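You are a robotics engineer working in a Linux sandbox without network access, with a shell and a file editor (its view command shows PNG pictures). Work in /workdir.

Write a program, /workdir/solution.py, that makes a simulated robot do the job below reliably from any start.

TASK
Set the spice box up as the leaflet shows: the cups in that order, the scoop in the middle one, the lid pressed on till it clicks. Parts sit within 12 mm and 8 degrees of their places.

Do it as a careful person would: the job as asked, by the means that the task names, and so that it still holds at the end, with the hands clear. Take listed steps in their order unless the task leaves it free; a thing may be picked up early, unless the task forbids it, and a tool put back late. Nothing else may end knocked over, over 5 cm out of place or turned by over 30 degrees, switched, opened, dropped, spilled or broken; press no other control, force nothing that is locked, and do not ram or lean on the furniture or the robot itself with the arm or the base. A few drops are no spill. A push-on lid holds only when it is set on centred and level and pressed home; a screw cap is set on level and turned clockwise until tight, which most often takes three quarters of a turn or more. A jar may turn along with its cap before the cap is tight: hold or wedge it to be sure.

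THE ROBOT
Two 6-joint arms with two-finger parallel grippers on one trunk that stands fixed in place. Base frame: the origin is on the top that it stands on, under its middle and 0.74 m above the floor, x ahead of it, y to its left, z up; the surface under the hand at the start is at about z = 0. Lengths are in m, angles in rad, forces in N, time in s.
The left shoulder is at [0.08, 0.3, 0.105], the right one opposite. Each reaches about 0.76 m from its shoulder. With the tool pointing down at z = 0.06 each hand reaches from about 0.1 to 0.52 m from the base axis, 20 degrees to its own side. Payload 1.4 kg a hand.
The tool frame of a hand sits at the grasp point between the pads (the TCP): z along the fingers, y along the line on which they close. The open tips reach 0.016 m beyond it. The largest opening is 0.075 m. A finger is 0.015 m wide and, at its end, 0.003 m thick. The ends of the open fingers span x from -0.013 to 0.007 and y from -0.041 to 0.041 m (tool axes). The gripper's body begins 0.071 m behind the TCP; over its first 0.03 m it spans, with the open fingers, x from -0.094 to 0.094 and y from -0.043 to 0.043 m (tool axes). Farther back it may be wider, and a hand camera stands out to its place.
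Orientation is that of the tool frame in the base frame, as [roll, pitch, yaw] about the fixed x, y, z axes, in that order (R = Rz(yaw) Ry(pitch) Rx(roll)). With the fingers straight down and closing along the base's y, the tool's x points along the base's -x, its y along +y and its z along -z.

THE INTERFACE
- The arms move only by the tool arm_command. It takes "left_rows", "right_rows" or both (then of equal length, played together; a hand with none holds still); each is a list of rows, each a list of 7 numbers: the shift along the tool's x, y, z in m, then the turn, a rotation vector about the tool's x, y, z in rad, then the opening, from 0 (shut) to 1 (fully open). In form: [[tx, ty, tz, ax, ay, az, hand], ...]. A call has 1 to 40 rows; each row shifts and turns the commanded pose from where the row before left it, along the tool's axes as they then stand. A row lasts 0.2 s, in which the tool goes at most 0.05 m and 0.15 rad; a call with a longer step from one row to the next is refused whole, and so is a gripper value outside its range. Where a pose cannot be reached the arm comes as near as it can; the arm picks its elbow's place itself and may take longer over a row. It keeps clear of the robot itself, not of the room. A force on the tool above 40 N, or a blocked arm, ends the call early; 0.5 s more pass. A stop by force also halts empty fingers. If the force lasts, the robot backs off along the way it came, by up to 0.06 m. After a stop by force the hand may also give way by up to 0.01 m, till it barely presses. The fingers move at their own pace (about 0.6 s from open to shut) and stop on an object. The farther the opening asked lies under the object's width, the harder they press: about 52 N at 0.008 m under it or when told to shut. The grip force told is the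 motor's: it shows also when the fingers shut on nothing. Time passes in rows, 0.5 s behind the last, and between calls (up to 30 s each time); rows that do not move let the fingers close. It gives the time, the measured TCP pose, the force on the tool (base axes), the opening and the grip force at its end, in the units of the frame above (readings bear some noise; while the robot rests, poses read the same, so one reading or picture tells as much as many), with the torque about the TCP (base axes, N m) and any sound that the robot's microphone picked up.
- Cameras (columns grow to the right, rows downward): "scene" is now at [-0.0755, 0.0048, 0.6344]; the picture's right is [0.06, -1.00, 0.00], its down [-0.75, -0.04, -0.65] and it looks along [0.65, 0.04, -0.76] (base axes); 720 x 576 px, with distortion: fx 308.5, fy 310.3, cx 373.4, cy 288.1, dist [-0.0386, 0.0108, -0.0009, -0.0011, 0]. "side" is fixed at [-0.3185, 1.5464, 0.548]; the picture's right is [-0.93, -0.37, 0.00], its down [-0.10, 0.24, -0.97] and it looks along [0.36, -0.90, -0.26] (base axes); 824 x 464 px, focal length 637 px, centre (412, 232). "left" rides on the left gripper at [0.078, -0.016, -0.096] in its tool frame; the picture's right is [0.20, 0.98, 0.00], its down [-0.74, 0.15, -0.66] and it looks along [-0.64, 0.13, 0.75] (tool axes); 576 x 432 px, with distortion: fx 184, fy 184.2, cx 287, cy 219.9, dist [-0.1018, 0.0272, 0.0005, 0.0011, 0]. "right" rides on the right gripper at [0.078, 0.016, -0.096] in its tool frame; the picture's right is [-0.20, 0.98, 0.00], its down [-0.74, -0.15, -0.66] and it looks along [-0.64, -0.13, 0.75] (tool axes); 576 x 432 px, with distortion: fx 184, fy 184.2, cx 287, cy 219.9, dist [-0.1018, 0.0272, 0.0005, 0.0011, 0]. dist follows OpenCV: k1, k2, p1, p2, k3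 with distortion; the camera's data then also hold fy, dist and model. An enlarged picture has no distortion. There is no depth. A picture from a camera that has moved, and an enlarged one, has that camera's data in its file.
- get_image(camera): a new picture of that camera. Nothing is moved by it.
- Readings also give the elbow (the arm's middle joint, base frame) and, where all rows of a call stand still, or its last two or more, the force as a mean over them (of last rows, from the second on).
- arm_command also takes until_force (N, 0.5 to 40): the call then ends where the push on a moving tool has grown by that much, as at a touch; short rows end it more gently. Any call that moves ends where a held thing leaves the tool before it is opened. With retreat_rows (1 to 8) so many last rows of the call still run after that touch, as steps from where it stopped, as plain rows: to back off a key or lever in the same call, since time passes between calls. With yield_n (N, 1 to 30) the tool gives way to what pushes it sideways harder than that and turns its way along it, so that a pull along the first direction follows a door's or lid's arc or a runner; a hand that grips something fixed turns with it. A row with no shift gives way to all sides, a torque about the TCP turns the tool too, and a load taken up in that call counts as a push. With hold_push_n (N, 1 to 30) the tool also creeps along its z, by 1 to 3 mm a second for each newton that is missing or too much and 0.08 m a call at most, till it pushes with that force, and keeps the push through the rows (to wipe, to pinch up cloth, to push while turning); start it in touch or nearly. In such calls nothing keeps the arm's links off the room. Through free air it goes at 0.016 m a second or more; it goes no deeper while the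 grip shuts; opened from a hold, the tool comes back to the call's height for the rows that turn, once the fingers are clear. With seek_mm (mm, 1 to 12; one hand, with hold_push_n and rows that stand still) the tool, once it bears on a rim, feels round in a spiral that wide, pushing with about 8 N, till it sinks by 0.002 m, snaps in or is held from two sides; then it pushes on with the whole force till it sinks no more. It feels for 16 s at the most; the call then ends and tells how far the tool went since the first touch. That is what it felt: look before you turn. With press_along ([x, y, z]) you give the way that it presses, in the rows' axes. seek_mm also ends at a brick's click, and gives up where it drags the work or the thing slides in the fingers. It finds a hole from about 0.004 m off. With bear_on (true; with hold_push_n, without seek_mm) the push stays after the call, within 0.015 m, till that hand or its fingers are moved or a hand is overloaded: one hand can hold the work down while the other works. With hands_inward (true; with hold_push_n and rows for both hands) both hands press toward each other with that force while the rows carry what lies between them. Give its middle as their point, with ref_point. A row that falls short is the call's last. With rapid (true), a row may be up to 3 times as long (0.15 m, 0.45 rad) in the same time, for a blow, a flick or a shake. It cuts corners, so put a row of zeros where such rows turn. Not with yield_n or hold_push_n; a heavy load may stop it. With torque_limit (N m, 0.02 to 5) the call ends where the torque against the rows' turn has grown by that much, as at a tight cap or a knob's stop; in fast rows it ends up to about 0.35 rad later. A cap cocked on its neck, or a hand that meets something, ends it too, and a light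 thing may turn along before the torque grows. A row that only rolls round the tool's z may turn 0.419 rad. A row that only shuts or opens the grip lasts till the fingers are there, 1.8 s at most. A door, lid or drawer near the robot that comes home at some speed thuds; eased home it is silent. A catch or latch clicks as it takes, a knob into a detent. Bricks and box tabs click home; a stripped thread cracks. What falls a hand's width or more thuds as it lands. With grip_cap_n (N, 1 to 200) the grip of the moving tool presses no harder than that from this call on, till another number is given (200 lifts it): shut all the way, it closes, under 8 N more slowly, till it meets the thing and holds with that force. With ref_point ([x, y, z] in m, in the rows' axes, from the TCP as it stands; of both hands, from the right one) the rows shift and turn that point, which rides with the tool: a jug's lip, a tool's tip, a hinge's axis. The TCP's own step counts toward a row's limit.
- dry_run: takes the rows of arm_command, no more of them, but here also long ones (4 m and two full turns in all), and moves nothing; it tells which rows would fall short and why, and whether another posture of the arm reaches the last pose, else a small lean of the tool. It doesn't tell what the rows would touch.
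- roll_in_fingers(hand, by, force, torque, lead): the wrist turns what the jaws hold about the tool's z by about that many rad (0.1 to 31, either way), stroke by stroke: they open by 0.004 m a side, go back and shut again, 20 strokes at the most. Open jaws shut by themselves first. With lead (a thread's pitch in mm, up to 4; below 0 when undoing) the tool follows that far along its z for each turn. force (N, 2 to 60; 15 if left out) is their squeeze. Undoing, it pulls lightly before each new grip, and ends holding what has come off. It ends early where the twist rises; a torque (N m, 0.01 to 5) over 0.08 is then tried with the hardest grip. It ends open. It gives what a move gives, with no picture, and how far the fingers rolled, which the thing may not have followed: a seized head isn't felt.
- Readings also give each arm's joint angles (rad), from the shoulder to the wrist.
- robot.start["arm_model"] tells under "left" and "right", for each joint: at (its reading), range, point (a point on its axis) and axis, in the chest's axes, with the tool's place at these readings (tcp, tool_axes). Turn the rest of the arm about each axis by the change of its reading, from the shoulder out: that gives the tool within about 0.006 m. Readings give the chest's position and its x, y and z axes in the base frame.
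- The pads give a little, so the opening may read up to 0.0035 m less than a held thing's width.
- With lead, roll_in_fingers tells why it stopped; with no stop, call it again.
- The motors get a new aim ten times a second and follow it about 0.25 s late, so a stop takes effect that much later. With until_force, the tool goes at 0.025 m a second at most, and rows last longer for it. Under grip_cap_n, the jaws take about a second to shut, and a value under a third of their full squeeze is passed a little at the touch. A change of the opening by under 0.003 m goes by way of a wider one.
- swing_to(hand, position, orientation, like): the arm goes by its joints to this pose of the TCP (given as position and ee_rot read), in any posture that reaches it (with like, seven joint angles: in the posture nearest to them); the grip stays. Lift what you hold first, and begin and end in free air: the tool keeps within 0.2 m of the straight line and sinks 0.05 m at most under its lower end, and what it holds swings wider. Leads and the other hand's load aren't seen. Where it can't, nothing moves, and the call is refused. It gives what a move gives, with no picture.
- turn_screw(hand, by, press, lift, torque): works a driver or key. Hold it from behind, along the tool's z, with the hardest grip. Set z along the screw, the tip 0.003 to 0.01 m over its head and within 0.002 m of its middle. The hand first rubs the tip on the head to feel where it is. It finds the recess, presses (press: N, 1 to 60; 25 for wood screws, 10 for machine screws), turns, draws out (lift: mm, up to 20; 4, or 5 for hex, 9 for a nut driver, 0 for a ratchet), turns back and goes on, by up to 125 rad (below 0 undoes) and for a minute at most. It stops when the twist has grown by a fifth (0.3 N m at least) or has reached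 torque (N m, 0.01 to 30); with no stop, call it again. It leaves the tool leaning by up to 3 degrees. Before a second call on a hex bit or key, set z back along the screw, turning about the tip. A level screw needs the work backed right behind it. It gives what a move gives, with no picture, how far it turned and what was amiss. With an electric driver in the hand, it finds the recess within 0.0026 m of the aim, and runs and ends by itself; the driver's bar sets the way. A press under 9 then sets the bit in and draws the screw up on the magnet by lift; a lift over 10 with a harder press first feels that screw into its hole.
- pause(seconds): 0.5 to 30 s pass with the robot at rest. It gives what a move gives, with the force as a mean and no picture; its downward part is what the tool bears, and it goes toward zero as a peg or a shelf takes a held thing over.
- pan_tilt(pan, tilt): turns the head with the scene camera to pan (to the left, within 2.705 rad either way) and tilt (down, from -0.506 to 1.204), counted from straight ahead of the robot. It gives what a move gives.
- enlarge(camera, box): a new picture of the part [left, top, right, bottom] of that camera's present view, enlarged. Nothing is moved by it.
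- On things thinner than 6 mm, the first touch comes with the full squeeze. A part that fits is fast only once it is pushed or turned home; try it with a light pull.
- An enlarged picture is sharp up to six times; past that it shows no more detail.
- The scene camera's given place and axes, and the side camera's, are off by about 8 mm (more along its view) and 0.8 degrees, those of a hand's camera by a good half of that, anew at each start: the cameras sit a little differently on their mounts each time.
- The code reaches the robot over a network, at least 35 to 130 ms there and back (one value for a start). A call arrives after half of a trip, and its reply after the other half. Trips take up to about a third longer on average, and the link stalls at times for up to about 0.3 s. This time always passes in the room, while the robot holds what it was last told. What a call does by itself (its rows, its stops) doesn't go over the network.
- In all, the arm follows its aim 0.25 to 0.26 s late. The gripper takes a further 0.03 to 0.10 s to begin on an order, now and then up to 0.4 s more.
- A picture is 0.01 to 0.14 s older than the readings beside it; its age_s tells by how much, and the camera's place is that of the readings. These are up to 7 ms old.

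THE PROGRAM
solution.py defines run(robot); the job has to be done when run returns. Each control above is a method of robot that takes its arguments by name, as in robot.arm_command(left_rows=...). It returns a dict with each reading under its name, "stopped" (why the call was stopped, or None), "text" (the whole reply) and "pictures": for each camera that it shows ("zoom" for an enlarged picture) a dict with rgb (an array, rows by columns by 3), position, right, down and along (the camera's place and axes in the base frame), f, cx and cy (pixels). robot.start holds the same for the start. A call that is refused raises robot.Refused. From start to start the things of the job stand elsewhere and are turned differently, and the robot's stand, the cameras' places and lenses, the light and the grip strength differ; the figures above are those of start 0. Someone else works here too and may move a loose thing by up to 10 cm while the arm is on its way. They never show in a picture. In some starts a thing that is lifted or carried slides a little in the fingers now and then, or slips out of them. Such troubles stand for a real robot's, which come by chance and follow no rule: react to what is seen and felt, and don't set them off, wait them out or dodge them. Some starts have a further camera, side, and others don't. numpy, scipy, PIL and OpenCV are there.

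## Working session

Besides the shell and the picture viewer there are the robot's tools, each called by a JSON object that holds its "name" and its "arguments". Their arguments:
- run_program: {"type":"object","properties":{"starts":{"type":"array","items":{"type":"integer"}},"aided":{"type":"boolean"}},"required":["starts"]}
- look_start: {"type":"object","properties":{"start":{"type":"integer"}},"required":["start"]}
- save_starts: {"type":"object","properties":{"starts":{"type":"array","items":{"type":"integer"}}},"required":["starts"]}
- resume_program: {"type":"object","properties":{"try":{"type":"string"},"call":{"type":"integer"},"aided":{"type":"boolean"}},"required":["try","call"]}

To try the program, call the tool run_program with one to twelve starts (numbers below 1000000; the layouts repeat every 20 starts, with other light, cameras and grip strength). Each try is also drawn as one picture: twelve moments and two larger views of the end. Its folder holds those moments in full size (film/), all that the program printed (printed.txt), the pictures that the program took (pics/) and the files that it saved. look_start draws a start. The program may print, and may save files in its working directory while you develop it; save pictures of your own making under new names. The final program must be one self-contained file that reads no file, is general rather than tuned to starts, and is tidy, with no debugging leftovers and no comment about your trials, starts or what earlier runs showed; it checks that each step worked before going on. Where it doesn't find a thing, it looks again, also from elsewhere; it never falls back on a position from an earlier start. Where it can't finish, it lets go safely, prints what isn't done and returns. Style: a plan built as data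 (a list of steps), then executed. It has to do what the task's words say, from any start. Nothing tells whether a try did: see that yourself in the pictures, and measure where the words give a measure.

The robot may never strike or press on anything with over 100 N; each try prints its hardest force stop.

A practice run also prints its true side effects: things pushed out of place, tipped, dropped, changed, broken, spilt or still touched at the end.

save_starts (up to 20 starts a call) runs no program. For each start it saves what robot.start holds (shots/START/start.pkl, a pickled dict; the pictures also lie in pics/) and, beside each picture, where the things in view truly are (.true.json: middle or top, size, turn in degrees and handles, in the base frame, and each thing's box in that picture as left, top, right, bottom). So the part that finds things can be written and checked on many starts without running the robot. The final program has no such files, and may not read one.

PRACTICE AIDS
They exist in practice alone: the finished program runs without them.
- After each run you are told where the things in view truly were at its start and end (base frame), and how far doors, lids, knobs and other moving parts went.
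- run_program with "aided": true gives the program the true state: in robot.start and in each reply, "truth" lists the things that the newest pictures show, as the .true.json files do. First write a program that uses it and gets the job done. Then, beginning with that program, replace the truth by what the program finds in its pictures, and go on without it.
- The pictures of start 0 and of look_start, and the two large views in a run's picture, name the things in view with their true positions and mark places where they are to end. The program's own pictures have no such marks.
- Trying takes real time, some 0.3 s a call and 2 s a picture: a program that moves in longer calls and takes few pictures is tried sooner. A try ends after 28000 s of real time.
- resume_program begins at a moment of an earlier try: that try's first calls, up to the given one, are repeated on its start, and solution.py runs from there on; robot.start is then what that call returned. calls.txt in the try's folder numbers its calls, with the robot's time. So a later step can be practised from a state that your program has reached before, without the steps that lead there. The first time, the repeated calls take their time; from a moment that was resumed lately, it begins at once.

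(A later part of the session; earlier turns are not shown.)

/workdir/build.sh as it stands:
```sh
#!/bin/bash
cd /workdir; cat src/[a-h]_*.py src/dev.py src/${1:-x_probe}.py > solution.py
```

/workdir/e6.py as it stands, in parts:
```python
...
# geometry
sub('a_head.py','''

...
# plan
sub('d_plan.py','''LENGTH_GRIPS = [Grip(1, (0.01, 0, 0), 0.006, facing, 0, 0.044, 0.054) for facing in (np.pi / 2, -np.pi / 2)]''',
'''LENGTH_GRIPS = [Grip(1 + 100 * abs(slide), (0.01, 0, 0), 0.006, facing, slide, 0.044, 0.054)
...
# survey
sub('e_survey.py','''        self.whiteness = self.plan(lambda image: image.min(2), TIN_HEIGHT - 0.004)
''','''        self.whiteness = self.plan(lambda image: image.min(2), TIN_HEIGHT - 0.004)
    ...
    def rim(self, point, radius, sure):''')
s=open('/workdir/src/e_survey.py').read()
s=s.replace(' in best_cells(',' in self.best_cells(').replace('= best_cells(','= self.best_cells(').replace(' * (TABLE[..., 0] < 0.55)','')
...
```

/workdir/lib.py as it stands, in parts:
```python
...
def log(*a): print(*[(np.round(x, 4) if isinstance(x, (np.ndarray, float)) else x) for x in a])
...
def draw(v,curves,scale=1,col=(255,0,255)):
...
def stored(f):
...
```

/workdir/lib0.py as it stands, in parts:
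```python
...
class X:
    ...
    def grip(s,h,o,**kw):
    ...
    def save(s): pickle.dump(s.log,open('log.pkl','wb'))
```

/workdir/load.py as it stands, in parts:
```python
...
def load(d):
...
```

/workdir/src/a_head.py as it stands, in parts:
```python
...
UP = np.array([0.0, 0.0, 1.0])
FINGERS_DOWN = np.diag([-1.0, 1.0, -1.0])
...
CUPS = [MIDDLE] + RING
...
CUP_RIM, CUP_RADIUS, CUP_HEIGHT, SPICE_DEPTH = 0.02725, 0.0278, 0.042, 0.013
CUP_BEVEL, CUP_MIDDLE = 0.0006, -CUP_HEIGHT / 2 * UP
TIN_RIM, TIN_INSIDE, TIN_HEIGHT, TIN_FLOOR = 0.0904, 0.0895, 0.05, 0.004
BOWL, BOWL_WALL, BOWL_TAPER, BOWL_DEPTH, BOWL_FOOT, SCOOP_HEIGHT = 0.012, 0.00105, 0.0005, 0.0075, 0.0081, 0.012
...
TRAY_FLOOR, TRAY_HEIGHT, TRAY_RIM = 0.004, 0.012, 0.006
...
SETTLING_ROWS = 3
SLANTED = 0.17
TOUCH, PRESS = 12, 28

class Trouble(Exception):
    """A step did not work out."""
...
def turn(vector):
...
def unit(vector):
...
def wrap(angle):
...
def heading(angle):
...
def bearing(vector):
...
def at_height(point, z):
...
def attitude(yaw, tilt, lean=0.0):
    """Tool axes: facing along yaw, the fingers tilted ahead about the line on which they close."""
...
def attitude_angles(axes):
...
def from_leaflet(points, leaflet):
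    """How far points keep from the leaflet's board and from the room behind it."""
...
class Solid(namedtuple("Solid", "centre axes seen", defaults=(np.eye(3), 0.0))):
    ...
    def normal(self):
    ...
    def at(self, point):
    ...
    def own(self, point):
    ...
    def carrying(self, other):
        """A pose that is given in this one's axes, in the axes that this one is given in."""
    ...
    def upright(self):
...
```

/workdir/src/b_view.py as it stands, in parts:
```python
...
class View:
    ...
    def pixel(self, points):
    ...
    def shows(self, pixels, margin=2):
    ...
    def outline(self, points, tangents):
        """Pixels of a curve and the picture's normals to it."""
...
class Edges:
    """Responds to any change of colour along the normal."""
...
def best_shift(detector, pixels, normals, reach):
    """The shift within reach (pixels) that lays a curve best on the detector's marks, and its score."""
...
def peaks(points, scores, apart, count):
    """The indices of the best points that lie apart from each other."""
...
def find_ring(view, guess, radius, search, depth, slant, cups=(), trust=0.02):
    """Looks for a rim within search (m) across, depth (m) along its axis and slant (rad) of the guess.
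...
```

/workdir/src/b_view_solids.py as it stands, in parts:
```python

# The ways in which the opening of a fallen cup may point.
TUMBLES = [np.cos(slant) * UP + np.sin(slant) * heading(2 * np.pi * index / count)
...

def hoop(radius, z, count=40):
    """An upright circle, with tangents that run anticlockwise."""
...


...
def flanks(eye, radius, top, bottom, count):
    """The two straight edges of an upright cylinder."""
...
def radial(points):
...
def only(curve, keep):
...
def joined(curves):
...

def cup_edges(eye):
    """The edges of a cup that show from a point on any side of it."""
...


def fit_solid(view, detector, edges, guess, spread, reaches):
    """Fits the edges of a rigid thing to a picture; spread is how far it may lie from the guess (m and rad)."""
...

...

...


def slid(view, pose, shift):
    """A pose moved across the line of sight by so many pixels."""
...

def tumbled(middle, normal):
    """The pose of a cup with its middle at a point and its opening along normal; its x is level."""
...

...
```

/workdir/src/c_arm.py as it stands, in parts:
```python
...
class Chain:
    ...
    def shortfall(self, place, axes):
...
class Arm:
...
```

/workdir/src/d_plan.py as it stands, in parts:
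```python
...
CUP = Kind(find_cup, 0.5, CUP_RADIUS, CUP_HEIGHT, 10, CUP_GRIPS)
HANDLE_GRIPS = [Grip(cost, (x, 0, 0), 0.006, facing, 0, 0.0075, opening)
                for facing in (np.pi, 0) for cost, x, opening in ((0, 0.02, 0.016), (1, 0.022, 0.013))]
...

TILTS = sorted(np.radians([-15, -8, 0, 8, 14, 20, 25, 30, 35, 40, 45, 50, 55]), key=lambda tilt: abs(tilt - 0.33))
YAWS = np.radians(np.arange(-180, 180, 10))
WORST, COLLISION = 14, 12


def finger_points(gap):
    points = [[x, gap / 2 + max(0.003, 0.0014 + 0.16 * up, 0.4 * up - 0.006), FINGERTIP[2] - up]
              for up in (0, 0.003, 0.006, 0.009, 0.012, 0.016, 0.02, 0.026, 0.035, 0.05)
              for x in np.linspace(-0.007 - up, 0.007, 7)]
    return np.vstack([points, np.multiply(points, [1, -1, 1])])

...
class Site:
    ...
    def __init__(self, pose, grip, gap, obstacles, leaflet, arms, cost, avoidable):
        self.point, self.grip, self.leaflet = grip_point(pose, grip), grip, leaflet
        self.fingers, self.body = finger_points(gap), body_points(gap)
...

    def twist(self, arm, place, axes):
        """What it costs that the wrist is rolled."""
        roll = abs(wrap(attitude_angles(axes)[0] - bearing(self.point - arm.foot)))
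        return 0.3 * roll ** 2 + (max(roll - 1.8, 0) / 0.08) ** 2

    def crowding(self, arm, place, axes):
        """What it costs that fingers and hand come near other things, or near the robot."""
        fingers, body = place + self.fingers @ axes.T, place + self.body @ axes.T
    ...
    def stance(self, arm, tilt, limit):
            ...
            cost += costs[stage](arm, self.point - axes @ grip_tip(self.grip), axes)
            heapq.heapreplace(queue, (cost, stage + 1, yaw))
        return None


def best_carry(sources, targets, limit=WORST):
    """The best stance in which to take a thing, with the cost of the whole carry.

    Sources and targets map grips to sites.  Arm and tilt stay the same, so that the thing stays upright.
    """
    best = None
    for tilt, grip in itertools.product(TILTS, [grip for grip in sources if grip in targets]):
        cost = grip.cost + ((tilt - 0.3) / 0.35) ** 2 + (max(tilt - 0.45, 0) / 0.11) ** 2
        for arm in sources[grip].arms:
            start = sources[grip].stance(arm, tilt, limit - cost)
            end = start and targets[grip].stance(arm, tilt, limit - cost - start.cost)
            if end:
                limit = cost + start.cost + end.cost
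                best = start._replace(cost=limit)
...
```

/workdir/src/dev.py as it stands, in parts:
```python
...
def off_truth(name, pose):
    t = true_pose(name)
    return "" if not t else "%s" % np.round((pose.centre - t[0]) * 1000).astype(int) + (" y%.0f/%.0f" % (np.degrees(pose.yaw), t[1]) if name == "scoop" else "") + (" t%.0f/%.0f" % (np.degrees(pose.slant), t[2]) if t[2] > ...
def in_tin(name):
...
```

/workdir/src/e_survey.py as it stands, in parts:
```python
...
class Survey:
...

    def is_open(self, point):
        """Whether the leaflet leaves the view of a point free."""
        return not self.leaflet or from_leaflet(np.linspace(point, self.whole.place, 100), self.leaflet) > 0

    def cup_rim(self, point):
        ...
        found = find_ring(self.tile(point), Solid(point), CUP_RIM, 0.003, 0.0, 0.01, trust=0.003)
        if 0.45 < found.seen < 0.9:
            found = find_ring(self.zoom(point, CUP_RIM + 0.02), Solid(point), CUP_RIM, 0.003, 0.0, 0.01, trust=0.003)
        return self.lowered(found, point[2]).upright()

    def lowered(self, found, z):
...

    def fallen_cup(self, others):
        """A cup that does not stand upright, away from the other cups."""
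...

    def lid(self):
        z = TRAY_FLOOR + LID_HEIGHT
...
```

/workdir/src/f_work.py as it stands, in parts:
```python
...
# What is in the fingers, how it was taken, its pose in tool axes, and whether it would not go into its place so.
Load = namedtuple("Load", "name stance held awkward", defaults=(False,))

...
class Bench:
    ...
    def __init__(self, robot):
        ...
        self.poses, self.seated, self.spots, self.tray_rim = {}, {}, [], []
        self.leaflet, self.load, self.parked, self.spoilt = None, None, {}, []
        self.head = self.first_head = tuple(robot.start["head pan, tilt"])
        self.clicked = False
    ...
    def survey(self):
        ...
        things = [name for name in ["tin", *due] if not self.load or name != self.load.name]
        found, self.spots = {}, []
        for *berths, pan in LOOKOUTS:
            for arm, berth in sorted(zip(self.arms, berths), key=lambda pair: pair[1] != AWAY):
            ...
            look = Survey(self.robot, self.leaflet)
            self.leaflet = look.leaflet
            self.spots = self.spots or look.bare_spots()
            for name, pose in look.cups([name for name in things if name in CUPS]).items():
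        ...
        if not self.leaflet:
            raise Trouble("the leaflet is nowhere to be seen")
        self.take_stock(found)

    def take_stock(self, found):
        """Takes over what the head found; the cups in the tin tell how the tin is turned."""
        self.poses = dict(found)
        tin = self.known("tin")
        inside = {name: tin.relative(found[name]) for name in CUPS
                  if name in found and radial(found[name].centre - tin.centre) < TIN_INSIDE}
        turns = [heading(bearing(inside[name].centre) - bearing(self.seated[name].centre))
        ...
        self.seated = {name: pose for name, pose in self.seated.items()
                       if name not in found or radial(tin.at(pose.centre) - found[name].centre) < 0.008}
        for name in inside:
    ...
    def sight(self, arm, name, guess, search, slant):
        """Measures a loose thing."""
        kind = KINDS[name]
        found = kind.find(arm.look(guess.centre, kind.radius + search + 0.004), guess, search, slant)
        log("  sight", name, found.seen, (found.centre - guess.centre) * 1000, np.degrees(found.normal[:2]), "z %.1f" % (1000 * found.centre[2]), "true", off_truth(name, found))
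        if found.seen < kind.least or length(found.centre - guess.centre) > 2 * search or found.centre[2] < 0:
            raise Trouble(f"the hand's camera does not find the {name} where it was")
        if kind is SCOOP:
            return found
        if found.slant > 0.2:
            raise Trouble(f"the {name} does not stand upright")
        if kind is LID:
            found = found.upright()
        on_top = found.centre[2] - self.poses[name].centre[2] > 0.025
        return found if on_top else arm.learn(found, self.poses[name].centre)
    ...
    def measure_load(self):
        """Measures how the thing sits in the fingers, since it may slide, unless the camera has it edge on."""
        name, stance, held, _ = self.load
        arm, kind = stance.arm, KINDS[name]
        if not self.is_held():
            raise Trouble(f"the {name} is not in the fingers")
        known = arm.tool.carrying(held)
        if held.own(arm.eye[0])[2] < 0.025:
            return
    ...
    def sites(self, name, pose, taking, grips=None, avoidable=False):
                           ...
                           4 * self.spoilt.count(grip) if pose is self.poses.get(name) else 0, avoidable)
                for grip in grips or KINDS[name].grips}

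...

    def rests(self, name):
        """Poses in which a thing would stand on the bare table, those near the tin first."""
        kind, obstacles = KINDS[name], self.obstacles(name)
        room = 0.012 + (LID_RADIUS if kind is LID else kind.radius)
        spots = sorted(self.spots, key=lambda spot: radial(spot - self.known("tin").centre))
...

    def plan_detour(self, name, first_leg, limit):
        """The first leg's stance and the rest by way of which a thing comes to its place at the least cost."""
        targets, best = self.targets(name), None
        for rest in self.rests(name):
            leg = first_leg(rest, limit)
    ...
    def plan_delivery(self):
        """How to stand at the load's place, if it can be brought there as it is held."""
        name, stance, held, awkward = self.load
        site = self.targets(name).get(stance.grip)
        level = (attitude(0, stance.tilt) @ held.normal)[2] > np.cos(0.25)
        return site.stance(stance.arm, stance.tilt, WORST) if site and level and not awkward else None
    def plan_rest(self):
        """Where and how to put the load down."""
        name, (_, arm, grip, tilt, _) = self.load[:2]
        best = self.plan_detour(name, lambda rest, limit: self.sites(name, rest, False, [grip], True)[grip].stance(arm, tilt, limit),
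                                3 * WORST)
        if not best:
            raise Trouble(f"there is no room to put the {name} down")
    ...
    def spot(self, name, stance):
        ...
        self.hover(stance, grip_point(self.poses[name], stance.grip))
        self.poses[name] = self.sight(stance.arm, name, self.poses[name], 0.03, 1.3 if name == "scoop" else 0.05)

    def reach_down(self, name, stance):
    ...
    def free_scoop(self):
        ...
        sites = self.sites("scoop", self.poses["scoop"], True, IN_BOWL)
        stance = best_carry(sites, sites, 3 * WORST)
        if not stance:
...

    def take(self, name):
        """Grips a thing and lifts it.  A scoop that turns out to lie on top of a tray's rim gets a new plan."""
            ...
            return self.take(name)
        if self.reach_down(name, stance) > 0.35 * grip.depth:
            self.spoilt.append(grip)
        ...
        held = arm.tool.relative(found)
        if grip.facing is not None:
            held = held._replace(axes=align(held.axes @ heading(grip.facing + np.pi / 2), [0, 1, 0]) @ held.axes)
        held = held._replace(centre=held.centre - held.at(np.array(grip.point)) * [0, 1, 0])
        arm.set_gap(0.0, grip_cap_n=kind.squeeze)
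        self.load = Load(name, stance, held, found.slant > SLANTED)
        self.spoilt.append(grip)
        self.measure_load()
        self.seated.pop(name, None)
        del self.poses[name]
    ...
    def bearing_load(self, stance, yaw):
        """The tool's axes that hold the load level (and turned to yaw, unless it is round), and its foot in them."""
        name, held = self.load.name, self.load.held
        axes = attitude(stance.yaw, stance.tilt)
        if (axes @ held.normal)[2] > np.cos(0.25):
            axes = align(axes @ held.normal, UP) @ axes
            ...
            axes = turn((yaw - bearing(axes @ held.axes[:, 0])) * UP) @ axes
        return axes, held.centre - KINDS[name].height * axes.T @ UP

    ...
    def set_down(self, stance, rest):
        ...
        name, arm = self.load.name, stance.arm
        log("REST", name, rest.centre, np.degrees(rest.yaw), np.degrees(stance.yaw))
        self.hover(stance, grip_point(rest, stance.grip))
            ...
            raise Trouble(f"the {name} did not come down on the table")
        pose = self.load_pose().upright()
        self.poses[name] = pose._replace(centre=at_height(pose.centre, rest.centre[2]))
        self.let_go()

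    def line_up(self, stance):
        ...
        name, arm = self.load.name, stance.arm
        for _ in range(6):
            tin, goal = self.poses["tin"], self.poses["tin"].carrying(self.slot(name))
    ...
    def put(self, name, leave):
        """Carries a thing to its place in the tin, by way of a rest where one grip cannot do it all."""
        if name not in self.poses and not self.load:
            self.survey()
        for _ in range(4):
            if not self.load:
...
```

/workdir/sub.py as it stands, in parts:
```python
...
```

View /tmp/a.png

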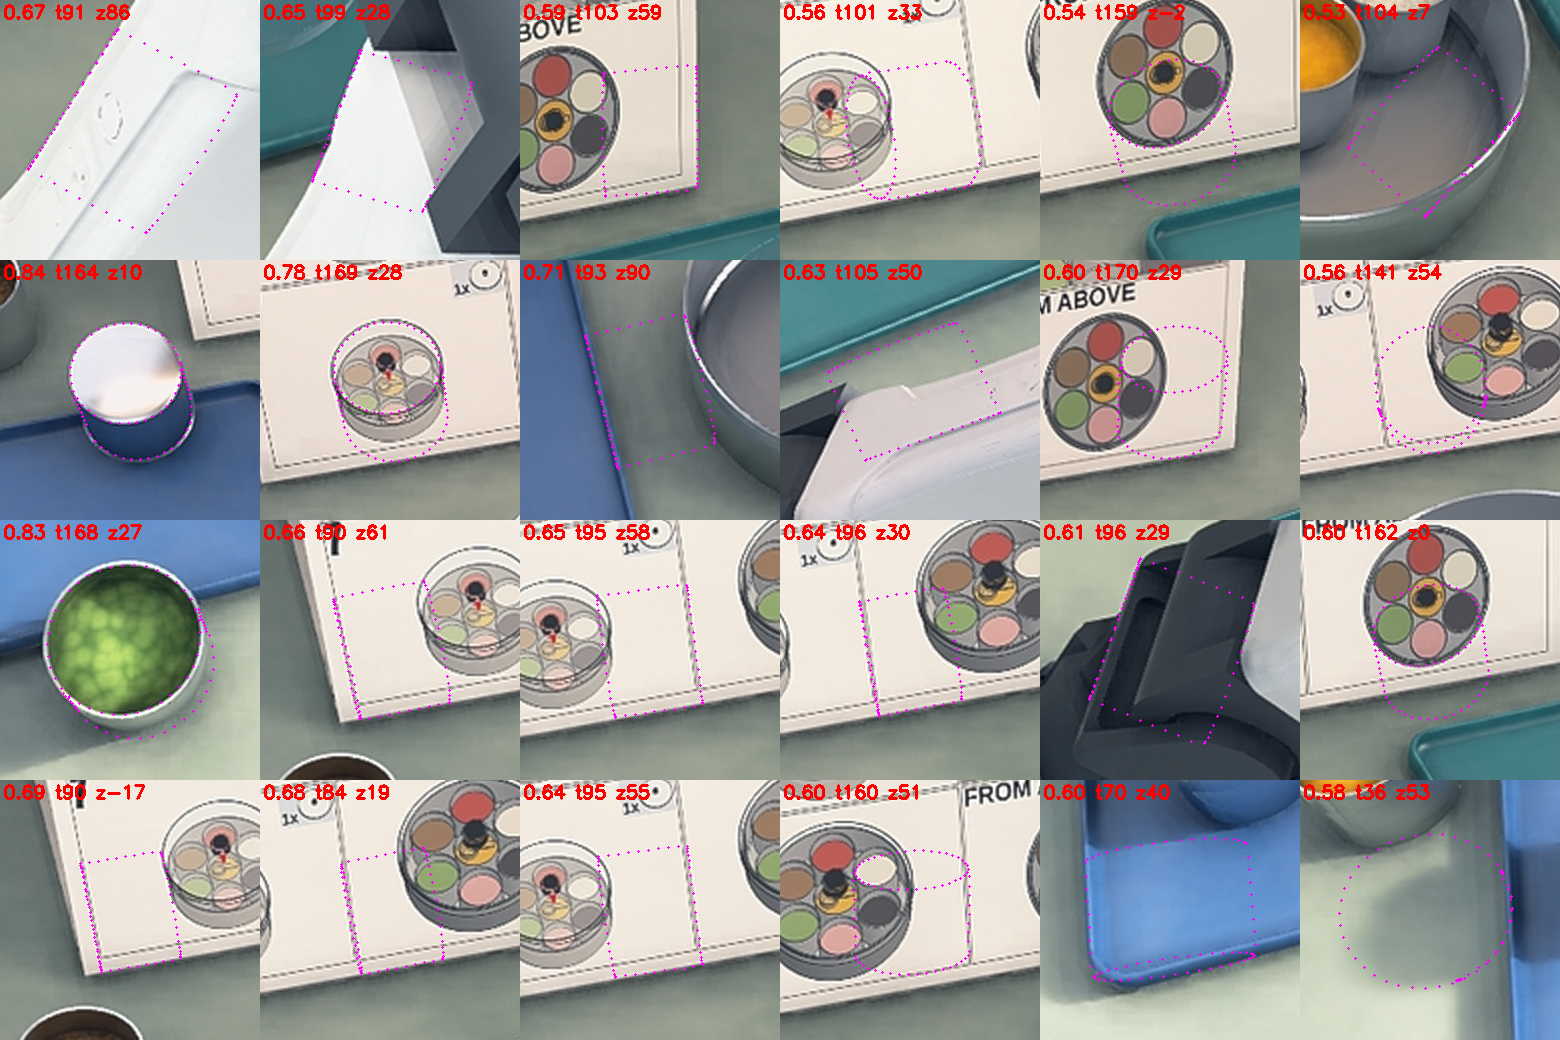

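```bash
cd /workdir && grep -hE "sight (turm|chil|coco|must|pink|card|cumi)" runs/02[89]_*/log.txt | python3 -c "
import sys,re,numpy as np
r=[]
for l in sys.stdin:
    m=re.search(r'sight [a-z ]+ ([\d.]+) \[(.*?)\] \[(.*?)\]',l); r.append((float(m[1]),np.hypot(*map(float,m[3].split()))))
r=np.array(r); ok=r[r[:,0]>.5]; print(len(r),np.sort(ok[:,1])[-8:],np.sort(r[:,0])[:12])"
cat > /tmp/e5.py <<'E'
from sub import sub
s=open('src/b_view_solids.py').read()
a=s.index('def cup_edges'); b=s.index('def fit_solid')
s=s[:a]+'''def fallen_edges(eye):
    """The outline of a cup from a point on any side of it, and the end that shows.  Its middle is at the origin."""
    curves = flanks(eye, CUP_RADIUS, CUP_HEIGHT / 2, -CUP_HEIGHT / 2, 9) if radial(eye) > CUP_RADIUS else []
    for side in (1, -1):
        points, tangents = hoop(CUP_RADIUS, side * CUP_HEIGHT / 2)
        sights = unit(eye - points)
        shown = ((sights * points)[:, :2].sum(1) > 0) | (side * sights[:, 2] > 0.15)
        curves.append(only((points, tangents), shown & (np.abs((sights * tangents).sum(1)) < 0.85)))
    return joined(curves)


'''+s[b:]
a=s.index('def tumbled')
s=s[:a]+'''def fallen_seeds(view, detector, middle, search, attitudes):
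    """For each attitude of a cup, the pose within search (m) of a point that fits its outline best."""
    seeds = []
    for pose in (Solid(middle, axes) for axes in attitudes):
        points, tangents = fallen_edges(pose.own(view.place))
        shift, score = best_shift(detector, *view.outline(pose.at(points), tangents @ pose.axes.T), search * view.scale(middle))
        seeds.append(slid(view, pose, shift)._replace(seen=score))
    return sorted(seeds, key=lambda seed: -seed.seen)


def find_fallen(view, guess, search, slant):
    """Looks for a cup that lies or stands on its head, within search (m) and slant (rad) of a guess."""
    scale, sight = view.scale(guess.centre), guess.centre - view.place
    attitudes = [guess.axes] + [axes for axes in TUMBLES if slant > 1]
    seeds = fallen_seeds(view, Edges(view.image, 0.005 * scale), guess.centre, search, attitudes)[:8]
    detector = Edges(view.image, max(0.0012 * scale, 1.8))
    fits = [fit_solid(view, detector, fallen_edges, seed._replace(centre=seed.centre + far * sight),
                      [0.01] * 3 + [0.2, 0.2, 1e-6], (4, 3, 2, 1)) for seed in seeds for far in (-0.05, 0, 0.05)]
    return max(fits, key=lambda fit: fit.seen)
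'''
a=s.index('# The ways in which'); b=s.index('def hoop')
s=s[:a]+'''# How a fallen cup may be turned, whichever end is open: on its side, on its head, or leaning on its head.
TUMBLES = ([turn(np.pi / 2 * heading(yaw)) for yaw in np.arange(12) * np.pi / 12] + [FINGERS_DOWN]
           + [turn(0.25 * heading(yaw)) @ FINGERS_DOWN for yaw in np.arange(6) * np.pi / 3])


'''+s[b:]
open('src/b_view_solids.py','w').write(s)
sub('a_head.py','''CUP_BEVEL, CUP_MIDDLE = 0.0006, -CUP_HEIGHT / 2 * UP
''','')
s=open('src/e_survey.py').read()
a=s.index('    def fallen_cup'); b=s.index('    def lid(self)')
s=s[:a]+'''    def fallen_cups(self, others):
        """What looks like a cup on its side or on its head, away from the other places."""
        detector, seeds = Edges(self.whole.image, 3.0), []
        for point in TABLE[110:650:70, 130:1400:70].reshape(-1, 3) + CUP_RADIUS * UP:
            seeds += fallen_seeds(self.whole, detector, point, 0.036, TUMBLES[:13:2])[:1]
        seeds = [seed for seed in (self.lowered(seed, CUP_RADIUS) for seed in seeds)
                 if self.is_open(seed.centre, 0.02) and all(radial(seed.centre - other) > 0.045 for other in others)]
        best = peaks(np.array([seed.centre for seed in seeds]), [seed.seen for seed in seeds], 0.03, 10)
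        fits = [find_fallen(self.tile(seeds[i].centre), seeds[i], 0.012, np.pi) for i in best]
        return [self.lowered(fit, CUP_RADIUS) for fit in fits if abs(fit.centre[2] - CUP_RADIUS) < 0.035]

'''+s[b:]
open('src/e_survey.py','w').write(s)
sub('e_survey.py','''    def is_open(self, point):
        """Whether the leaflet leaves the view of a point free."""
        return not self.leaflet or from_leaflet(np.linspace(point, self.whole.place, 100), self.leaflet) > 0
''','''    def is_open(self, point, margin=0.0):
        """Whether the leaflet leaves the view of a point free."""
        return not self.leaflet or from_leaflet(np.linspace(point, self.whole.place, 100), self.leaflet) > margin
''')
sub('e_survey.py','''        if 0.45 < found.seen < 0.9:
            found = find_ring(self.zoom(point, CUP_RIM + 0.02), Solid(point), CUP_RIM, 0.003, 0.0, 0.01, trust=0.003)
        return self.lowered(found, point[2]).upright()
''','''        if 0.35 < found.seen < 0.9:
            view = self.zoom(point, CUP_RIM + 0.02)
            level, leaning = (find_ring(view, Solid(point), CUP_RIM, search, 0.0, slant, trust=trust)
                              for search, slant, trust in ((0.003, 0.01, 0.003), (0.008, 0.3, 0.01)))
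            found = leaning if leaning.seen > max(level.seen + 0.15, 0.75) else level
        found = self.lowered(found, point[2])
        return found if found.slant > SLANTED else found.upright()
''')
# planner
sub('d_plan.py','''HANDLE_GRIPS = [''','''FALLEN = Kind(find_fallen, 0.55, 0.035, 0.03, 10, [Grip(0, (0, 0, 0), 0.01, None, 0, 0.055, 0.072)])
HANDLE_GRIPS = [''')
sub('d_plan.py','''WORST, COLLISION = 14, 12
''','''WORST, COLLISION = 14, 12
# What it costs to let a thing go at a slant (rad): it drops upright, else onto its side, else onto its head.
UNRIGHTED = [0, 0.7, 1.05, 1.9, 2.3, np.pi], [0, 3, 25, 28, 50, 52]


def kind_of(name, pose):
    return FALLEN if name in CUPS and pose.slant > 0.8 else KINDS[name]
''')
sub('d_plan.py','''np.radians([-15, -8, 0,''','''np.radians([-30, -22, -15, -8, 0,''')
sub('d_plan.py','''        self.point, self.grip, self.leaflet = grip_point(pose, grip), grip, leaflet''','''        self.point, self.normal, self.grip, self.leaflet = grip_point(pose, grip), pose.normal, grip, leaflet''')
sub('d_plan.py','''        if grip.facing is not None:
            self.cost += (grip.width * pose.axes[2] @ heading(grip.facing + np.pi / 2) / 0.003) ** 2

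    def twist(self, arm, place, axes):
        """What it costs that the wrist is rolled."""
        roll = abs(wrap(attitude_angles(axes)[0] - bearing(self.point - arm.foot)))
        return 0.3 * roll ** 2 + (max(roll - 1.8, 0) / 0.08) ** 2
''','''
    def twist(self, arm, place, axes):
        """What it costs that the wrist is rolled, and that the fingers close askew on the thing."""
        roll = abs(wrap(attitude_angles(axes)[0] - bearing(self.point - arm.foot)))
        skew = self.grip.width * self.normal @ axes[:, 1] / (0.007 if self.grip.facing is None else 0.003)
        return 0.3 * roll ** 2 + (max(roll - 1.8, 0) / 0.08) ** 2 + skew ** 2
''')
sub('d_plan.py','''            heapq.heapreplace(queue, (cost, stage + 1, yaw))
        return None
''','''            heapq.heapreplace(queue, (cost, stage + 1, yaw))
        return None

    def release(self, arm, tilt, normal, limit):
        """How to stand here with a load whose normal is given in tool axes.  One that is not level is tilted back."""
        slants = {after: np.arccos(np.clip(attitude(0, after)[2] @ normal, -1, 1)) for after in [tilt, *TILTS]}
        if slants[tilt] < LEANING:
            return self.stance(arm, tilt, limit)
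        best = None
        for after in sorted(slants, key=slants.get):
            cost = np.interp(slants[after], *UNRIGHTED)
            stance = self.stance(arm, after, limit - cost)
            if stance:
                limit = cost + stance.cost
                best = stance._replace(cost=limit)
        return best
''')
sub('d_plan.py','''    Sources and targets map grips to sites.  Arm and tilt stay the same, so that the thing stays upright.
''','''    Sources and targets map grips to sites.
''')
sub('d_plan.py','''            end = start and targets[grip].stance(arm, tilt, limit - cost - start.cost)''','''            normal = start and sources[grip].normal @ attitude(start.yaw, tilt)
            end = start and targets[grip].release(arm, tilt, normal, limit - cost - start.cost)''')
sub('a_head.py','''SLANTED = 0.17
''','''SLANTED, LEANING = 0.12, 0.25
''')
E
python /tmp/e5.py; grep -n "SLANTED\|0\.25)" src/f_work.py
```

```text
274 [1.40431478 1.49164339 1.56416112 1.77002825 1.84390889 2.23825825
 2.82412818 3.04770405] [0.083 0.083 0.26  0.729 0.75  0.76  0.802 0.823 0.823 0.833 0.833 0.833]
282:        best = best_carry(sources, self.targets(name)) if pose.slant < SLANTED else None
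295:        level = (attitude(0, stance.tilt) @ held.normal)[2] > np.cos(0.25)
368:        self.load = Load(name, stance, held, found.slant > SLANTED)
383:        if (axes @ held.normal)[2] > np.cos(0.25):
```

```bash
cd /workdir && cat > /tmp/e6.py <<'E'
from sub import sub
sub('a_head.py','''SLANTED, LEANING = 0.12, 0.25
''','''LEVEL, SLANTED, LEANING = 0.1, 0.17, 0.25
''')
sub('e_survey.py','found if found.slant > SLANTED else','found if found.slant > LEVEL else')
sub('b_view_solids.py','''    return max(fits, key=lambda fit: fit.seen)
''','''    return max(fits, key=lambda fit: fit.seen)
''') if False else None
open('src/b_view_solids.py','a').write('''

def opened(view, cup):
    """A lying cup's pose with its z out of the open end, which shows a rim where the bottom does not."""
    if cup.normal[2] < -0.7:
        return cup
    near, far = (cup, cup.carrying(Solid(np.zeros(3), FINGERS_DOWN)))[::1 if cup.own(view.place)[2] > 0 else -1]
    rim = find_ring(view, near.carrying(Solid(CUP_HEIGHT / 2 * UP)), CUP_RIM, 0.002, 0.002, 0.05, trust=0.003)
    log("    end", rim.seen, near.own(view.place))
    return near if rim.seen > 0.6 else far
''')
W='f_work.py'
sub(W,'''Load = namedtuple("Load", "name stance held awkward", defaults=(False,))''','''Load = namedtuple("Load", "name kind stance held awkward")''')
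sub(W,'''        self.leaflet, self.load, self.parked, self.spoilt = None, None, {}, []
''','''        self.leaflet, self.load, self.parked, self.spoilt, self.mirages = None, None, {}, [], []
''')
sub(W,'''        found, self.spots = {}, []
''','''        found, looks, self.spots = {}, [], []
''')
sub(W,'''            self.leaflet = look.leaflet
''','''            looks.append(look)
            self.leaflet = look.leaflet
''')
sub(W,'''            raise Trouble("the leaflet is nowhere to be seen")
''','''            raise Trouble("the leaflet is nowhere to be seen")
        for name in [name for name in things if name in CUPS and name not in found and name not in self.seated][:1]:
            others = [found[other].centre for other in found if other != "tin"] + self.mirages
            fallen = sorted((cup for look in looks for cup in look.fallen_cups(others)), key=lambda cup: cup.seen)
            log("  survey fallen", *["%.2f %s" % (cup.seen, off_truth(name, cup)) for cup in fallen[::-1][:8]])
            found.update({name: cup for cup in fallen if cup.seen > 0.6})
''')
sub(W,'''                  if name in found and radial(found[name].centre - tin.centre) < TIN_INSIDE}''','''                  if name in found and radial(found[name].centre - tin.centre) < TIN_INSIDE and found[name].slant < LEVEL}''')
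sub(W,'''                       if name not in found or radial(''','''                       if name not in found or name in inside and radial(''')
sub(W,'''        kind = KINDS[name]
        found = kind.find(arm.look(guess.centre, kind.radius + search + 0.004), guess, search, slant)
''','''        kind = kind_of(name, guess)
        view = arm.look(guess.centre, kind.radius + search + 0.004)
        found = kind.find(view, guess, search, slant)
''')
sub(W,'''            raise Trouble(f"the hand's camera does not find the {name} where it was")
        if kind is SCOOP:
            return found
        if found.slant > 0.2:
            raise Trouble(f"the {name} does not stand upright")
        if kind is LID:
            found = found.upright()
''','''            self.mirages += [guess.centre] * (kind is FALLEN)
            raise Trouble(f"the hand's camera does not find the {name} where it was")
        if kind is FALLEN and slant > 1:
            return opened(view, found)
        if kind is SCOOP or found.slant > (LEANING if kind is LID else LEVEL):
            return found
        if kind is LID:
            found = found.upright()
''')
sub(W,'''        name, stance, held, _ = self.load
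        arm, kind = stance.arm, KINDS[name]
''','''        name, kind, stance, held, _ = self.load
        arm = stance.arm
''')
sub(W,'''        if held.own(arm.eye[0])[2] < 0.025:''','''        if kind is FALLEN or held.own(arm.eye[0])[2] < 0.025:''')
sub(W,'''                for grip in grips or KINDS[name].grips}''','''                for grip in grips or kind_of(name, pose).grips}''')
sub(W,'''        best = best_carry(sources, self.targets(name)) if pose.slant < SLANTED else None
        if not best or best.cost > 7:
            detour = self.plan_detour(name, lambda rest, limit: best_carry(sources, self.sites(name, rest, False, None, True), limit),
                                      best.cost - 4 if best else 3 * WORST)
''','''        best = best_carry(sources, self.targets(name)) if pose.slant < SLANTED else None
        if not best or best.cost > 7:
            detour = self.plan_detour(name, kind_of(name, pose), best.cost - 4 if best else HOPELESS, lambda rest, limit:
                                      best_carry(sources, self.sites(name, rest, False, list(sources), True), limit))
''')
sub(W,'''    def plan_detour(self, name, first_leg, limit):''','''    def plan_detour(self, name, kind, limit, first_leg):''')
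sub(W,'''        for rest in self.rests(name):''','''        for rest in self.rests(name, kind):''')
sub(W,'''    def rests(self, name):''','''    def rests(self, name, kind):''')
sub(W,'''        kind, obstacles = KINDS[name], self.obstacles(name)
        room''','''        obstacles = self.obstacles(name)
        room''')
sub(W,'''        name, stance, held, awkward = self.load
        site = self.targets(name).get(stance.grip)
        level = (attitude(0, stance.tilt) @ held.normal)[2] > np.cos(0.25)''','''        name, _, stance, held, awkward = self.load
        site = self.targets(name).get(stance.grip)
        level = (attitude(0, stance.tilt) @ held.normal)[2] > np.cos(LEANING)''')
sub(W,'''        name, (_, arm, grip, tilt, _) = self.load[:2]
        best = self.plan_detour(name, lambda rest, limit: self.sites(name, rest, False, [grip], True)[grip].stance(arm, tilt, limit),
                                3 * WORST)
''','''        name, kind, (_, arm, grip, tilt, _), held, _ = self.load
        best = self.plan_detour(name, kind, HOPELESS, lambda rest, limit:
                                self.sites(name, rest, False, [grip], True)[grip].release(arm, tilt, held.normal, limit))
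''')
sub(W,'''        self.poses[name] = self.sight(stance.arm, name, self.poses[name], 0.03, 1.3 if name == "scoop" else 0.05)
''','''        pose = self.poses[name]
        slant = 1.3 if name == "scoop" or kind_of(name, pose) is FALLEN else 0.05 if pose.slant < LEVEL else 0.2
        self.poses[name] = self.sight(stance.arm, name, pose, 0.03, slant)
''')
sub(W,'''best_carry(sites, sites, 3 * WORST)''','''best_carry(sites, sites, HOPELESS)''')
s=open('src/f_work.py').read()
a=s.index('    def take(self, name)'); b=s.index('        if self.reach_down(name, stance) > 0.35')
s=s[:a]+'''    def prepare(self, name):
        """Plans a grip and brings the hand over the thing; it plans anew if from there the thing lies otherwise."""
        for _ in range(3):
            planned, stance = self.known(name), self.plan_pickup(name)
            log("TAKE", name, stance.arm.side, "cost %.1f tilt %.0f yaw %.0f" % (stance.cost, np.degrees(stance.tilt), np.degrees(stance.yaw)), stance.grip)
            self.spot(name, stance)
            if name == "scoop" and len(self.tray_rim) and self.poses[name].centre[2] > TRAY_HEIGHT + 0.0085:
                self.tray_rim = []
            elif self.poses[name].normal @ planned.normal > np.cos(LEANING):
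                break
        return stance

    def take(self, name):
        """Grips a thing and lifts it."""
        if name not in self.poses:
            self.survey()
        for _ in range(2):
            if name == "scoop" and 0.3 < abs(self.known(name).axes[2, 1]) < 0.76:
                self.free_scoop()
        stance = self.prepare(name)
        arm, grip, kind = stance.arm, stance.grip, kind_of(name, self.poses[name])
'''+s[b:]
open('src/f_work.py','w').write(s)
sub(W,'Load(name, stance, held, found.slant > SLANTED)','Load(name, kind, stance, held, found.slant > SLANTED)')
sub(W,'''        name, held = self.load.name, self.load.held
        axes = attitude(stance.yaw, stance.tilt)
        if (axes @ held.normal)[2] > np.cos(0.25):''','''        held, axes = self.load.held, attitude(stance.yaw, stance.tilt)
        if (axes @ held.normal)[2] > np.cos(LEANING):''')
sub(W,'held.centre - KINDS[name].height * axes.T @ UP','held.centre - self.load.kind.height * axes.T @ UP')
sub(W,'''        pose = self.load_pose().upright()
        self.poses[name] = pose._replace(centre=at_height(pose.centre, rest.centre[2]))
''','''        if self.load.kind is not FALLEN:
            pose = self.load_pose().upright()
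            self.poses[name] = pose._replace(centre=at_height(pose.centre, rest.centre[2]))
''')
sub(W,'''        log("REST", name, rest.centre, np.degrees(rest.yaw), np.degrees(stance.yaw))''','''        log("REST", name, rest.centre, np.degrees(rest.yaw), np.degrees(stance.yaw), "tilt", np.degrees(stance.tilt), "cost", stance.cost)''')
sub(W,'''        if name not in self.poses and not self.load:
            self.survey()
        for _ in range(4):''','''        for _ in range(6):''')
sub('d_plan.py','WORST, COLLISION = 14, 12','COLLISION, WORST, HOPELESS = 12, 14, 70')
sub('dev.py','''    return "" if not t else "%s" % np.round((pose.centre - t[0])''','''    if t and name in CUPS and t[2] > 50: t = (t[0] - .021 * UP, *t[1:])
    return "" if not t else "%s" % np.round((pose.centre - t[0])''')
E
python /tmp/e6.py && cat > t44.py <<'E'
from lib import *
import sys,time
rows=[]
for f in sys.argv[1:]:
    S,T,key=stored('surveys/%s.pkl'%f); t0=time.time()
    cups=[np.array(t['centre']) for n,t in T.items() if n.endswith(' cup') and t['tilt']<45]
    fall=[t for n,t in T.items() if n.endswith(' cup') and t['tilt']>=5]
    print({n:(round(c.seen,2),round(np.degrees(c.slant))) for n,c in S.cups(CUPS).items()})
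    fits=S.fallen_cups(cups)
    print(f,[(t['centre'],t['tilt']) for t in fall],'%.0fs'%(time.time()-t0),' '.join('%.2f'%x.seen for x in fits))
    ims=[]
    for x in (sorted(fits,key=lambda x:-x.seen)*6)[:6]:
        c=x.centre; v=S.tile(c); im=draw(v,[x.at(fallen_edges(x.own(v.place))[0])],1.5)
        q=np.clip((v.pixel(c)*1.5).astype(int),0,(v.size*1.5).astype(int)-1); im=np.pad(im,((100,100),(100,100),(0,0)))[q[1]:q[1]+200,q[0]:q[0]+200].copy()
        cv2.putText(im,'%.2f t%.0f'%(x.seen,np.degrees(x.slant)),(3,18),0,.6,(255,0,0),2); ims.append(im)
    rows.append(np.hstack(ims))
Image.fromarray(np.vstack(rows)).save('/tmp/a.png')
E
python t44.py 018_start8_198 024_start13_78 029_start28_277 029_start28_15
```

```text
  survey cups [1.     1.     0.8958 0.8542 0.8438] [0.3012 0.195  0.5    0.5    0.0833 0.1637 0.0851]
{'turmeric': (np.float64(0.85), 0), 'chilli': (np.float64(0.9), 0), 'pink salt': (np.float64(1.0), 0), 'cardamom': (np.float64(0.84), 0), 'cumin': (np.float64(1.0), 0)}
018_start8_198 [([0.721, -0.037, 0.028], 89)] 12s 0.55 0.49 0.45 0.48 0.40 0.35 0.56 0.49 0.46
  survey cups [1.     1.     0.9479 1.     0.8854 1.    ] [0.2275 0.5    0.0256 0.0196 0.0356 0.0423 0.0935]
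{'turmeric': (np.float64(0.89), 0), 'coconut': (np.float64(1.0), 0), 'mustard': (np.float64(1.0), 0), 'pink salt': (np.float64(1.0), 0), 'cardamom': (np.float64(1.0), 0), 'cumin': (np.float64(0.95), 0)}
024_start13_78 [([0.436, 0.02, 0.031], 166)] 9s 0.89 0.59 0.59 0.55 0.48 0.44 0.56 0.37
  survey cups [0.9896 1.     1.     0.9479 0.8021 1.    ] [0.2294 0.0711 0.5    0.0793 0.2207 0.1013 0.0477]
{'turmeric': (np.float64(0.95), 0), 'chilli': (np.float64(0.99), 0), 'mustard': (np.float64(1.0), 0), 'pink salt': (np.float64(0.8), 0), 'cardamom': (np.float64(1.0), 17), 'cumin': (np.float64(1.0), 0)}
029_start28_277 [([0.216, 0.006, 0.027], 16)] 7s 0.59 0.53 0.58 0.61 0.61 0.49 0.58 0.52 0.49
  survey cups [1.     1.     1.     1.     1.     0.8021] [0.1041 0.1172 0.5    0.0427 0.0551 0.2021 0.0609]
{'turmeric': (np.float64(1.0), 0), 'chilli': (np.float64(1.0), 0), 'mustard': (np.float64(1.0), 0), 'pink salt': (np.float64(1.0), 0), 'cardamom': (np.float64(0.8), 0), 'cumin': (np.float64(1.0), 0)}
029_start28_15 [] 10s 0.58 0.54 0.59 0.61 0.46 0.50 0.55 0.44 0.58 0.53
```

```bash
cd /workdir && cat > src/x_topple.py <<'E'
def topple(bench, name, rng):
    bench.take(name)
    stance = bench.load.stance; arm = stance.arm
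    spots = [s for s in bench.spots if 0.2 < radial(s - arm.foot) < 0.45 and from_robot(s, arm) > 0.06 and s[0] < 0.42]
    spot = spots[rng.integers(len(spots))]
    for _ in range(50):
        tilt = stance.tilt + np.radians(rng.choice([-65, 65, 70, 110]))
        axes = attitude(bearing(spot - arm.foot) + rng.uniform(-1.3, 1.3), tilt)
        low = (body_points(0.055) @ axes.T)[:, 2].min()
        place = at_height(spot, max(0.06, 0.05 - low))
        if arm.chain.shortfall(place, axes) < 0.05 and arm.chain.shortfall(at_height(place, 0.19), axes) < 0.3: break
    bench.go(arm, at_height(place, 0.19), axes)
    arm.follow([arm.as_read(place, axes)], 0.02)
    arm.set_gap(0.075); bench.load = None
    arm.shift(at_height([0, 0], 0.19 - place[2]))
    bench.robot.pause(seconds=2)
    log("TOPPLED", name, spot, np.degrees(tilt - stance.tilt))
def run(robot):
    global PLAN
    robot = Spy(robot); whole = PLAN
    rng = np.random.default_rng(int(abs(robot.start["left_position"][0]) * 1e4 + abs(robot.start["head pan, tilt"][0]) * 1e5))
    try:
        bench = Bench(robot)
        for i, step in enumerate(whole[:3]):
            try:
                bench.take_bearings()
                topple(bench, step.thing, rng)
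            except Trouble as e:
                log("TOPPLE FAILED", e)
            PLAN = [step]
            execute(bench)
            log("RESULT", step.thing, bench.is_done(step.thing), in_tin(step.thing))
            if not bench.is_done(step.thing): break
    finally:
        dev_save()
E
./build.sh x_topple
```

```text
(no output)
```

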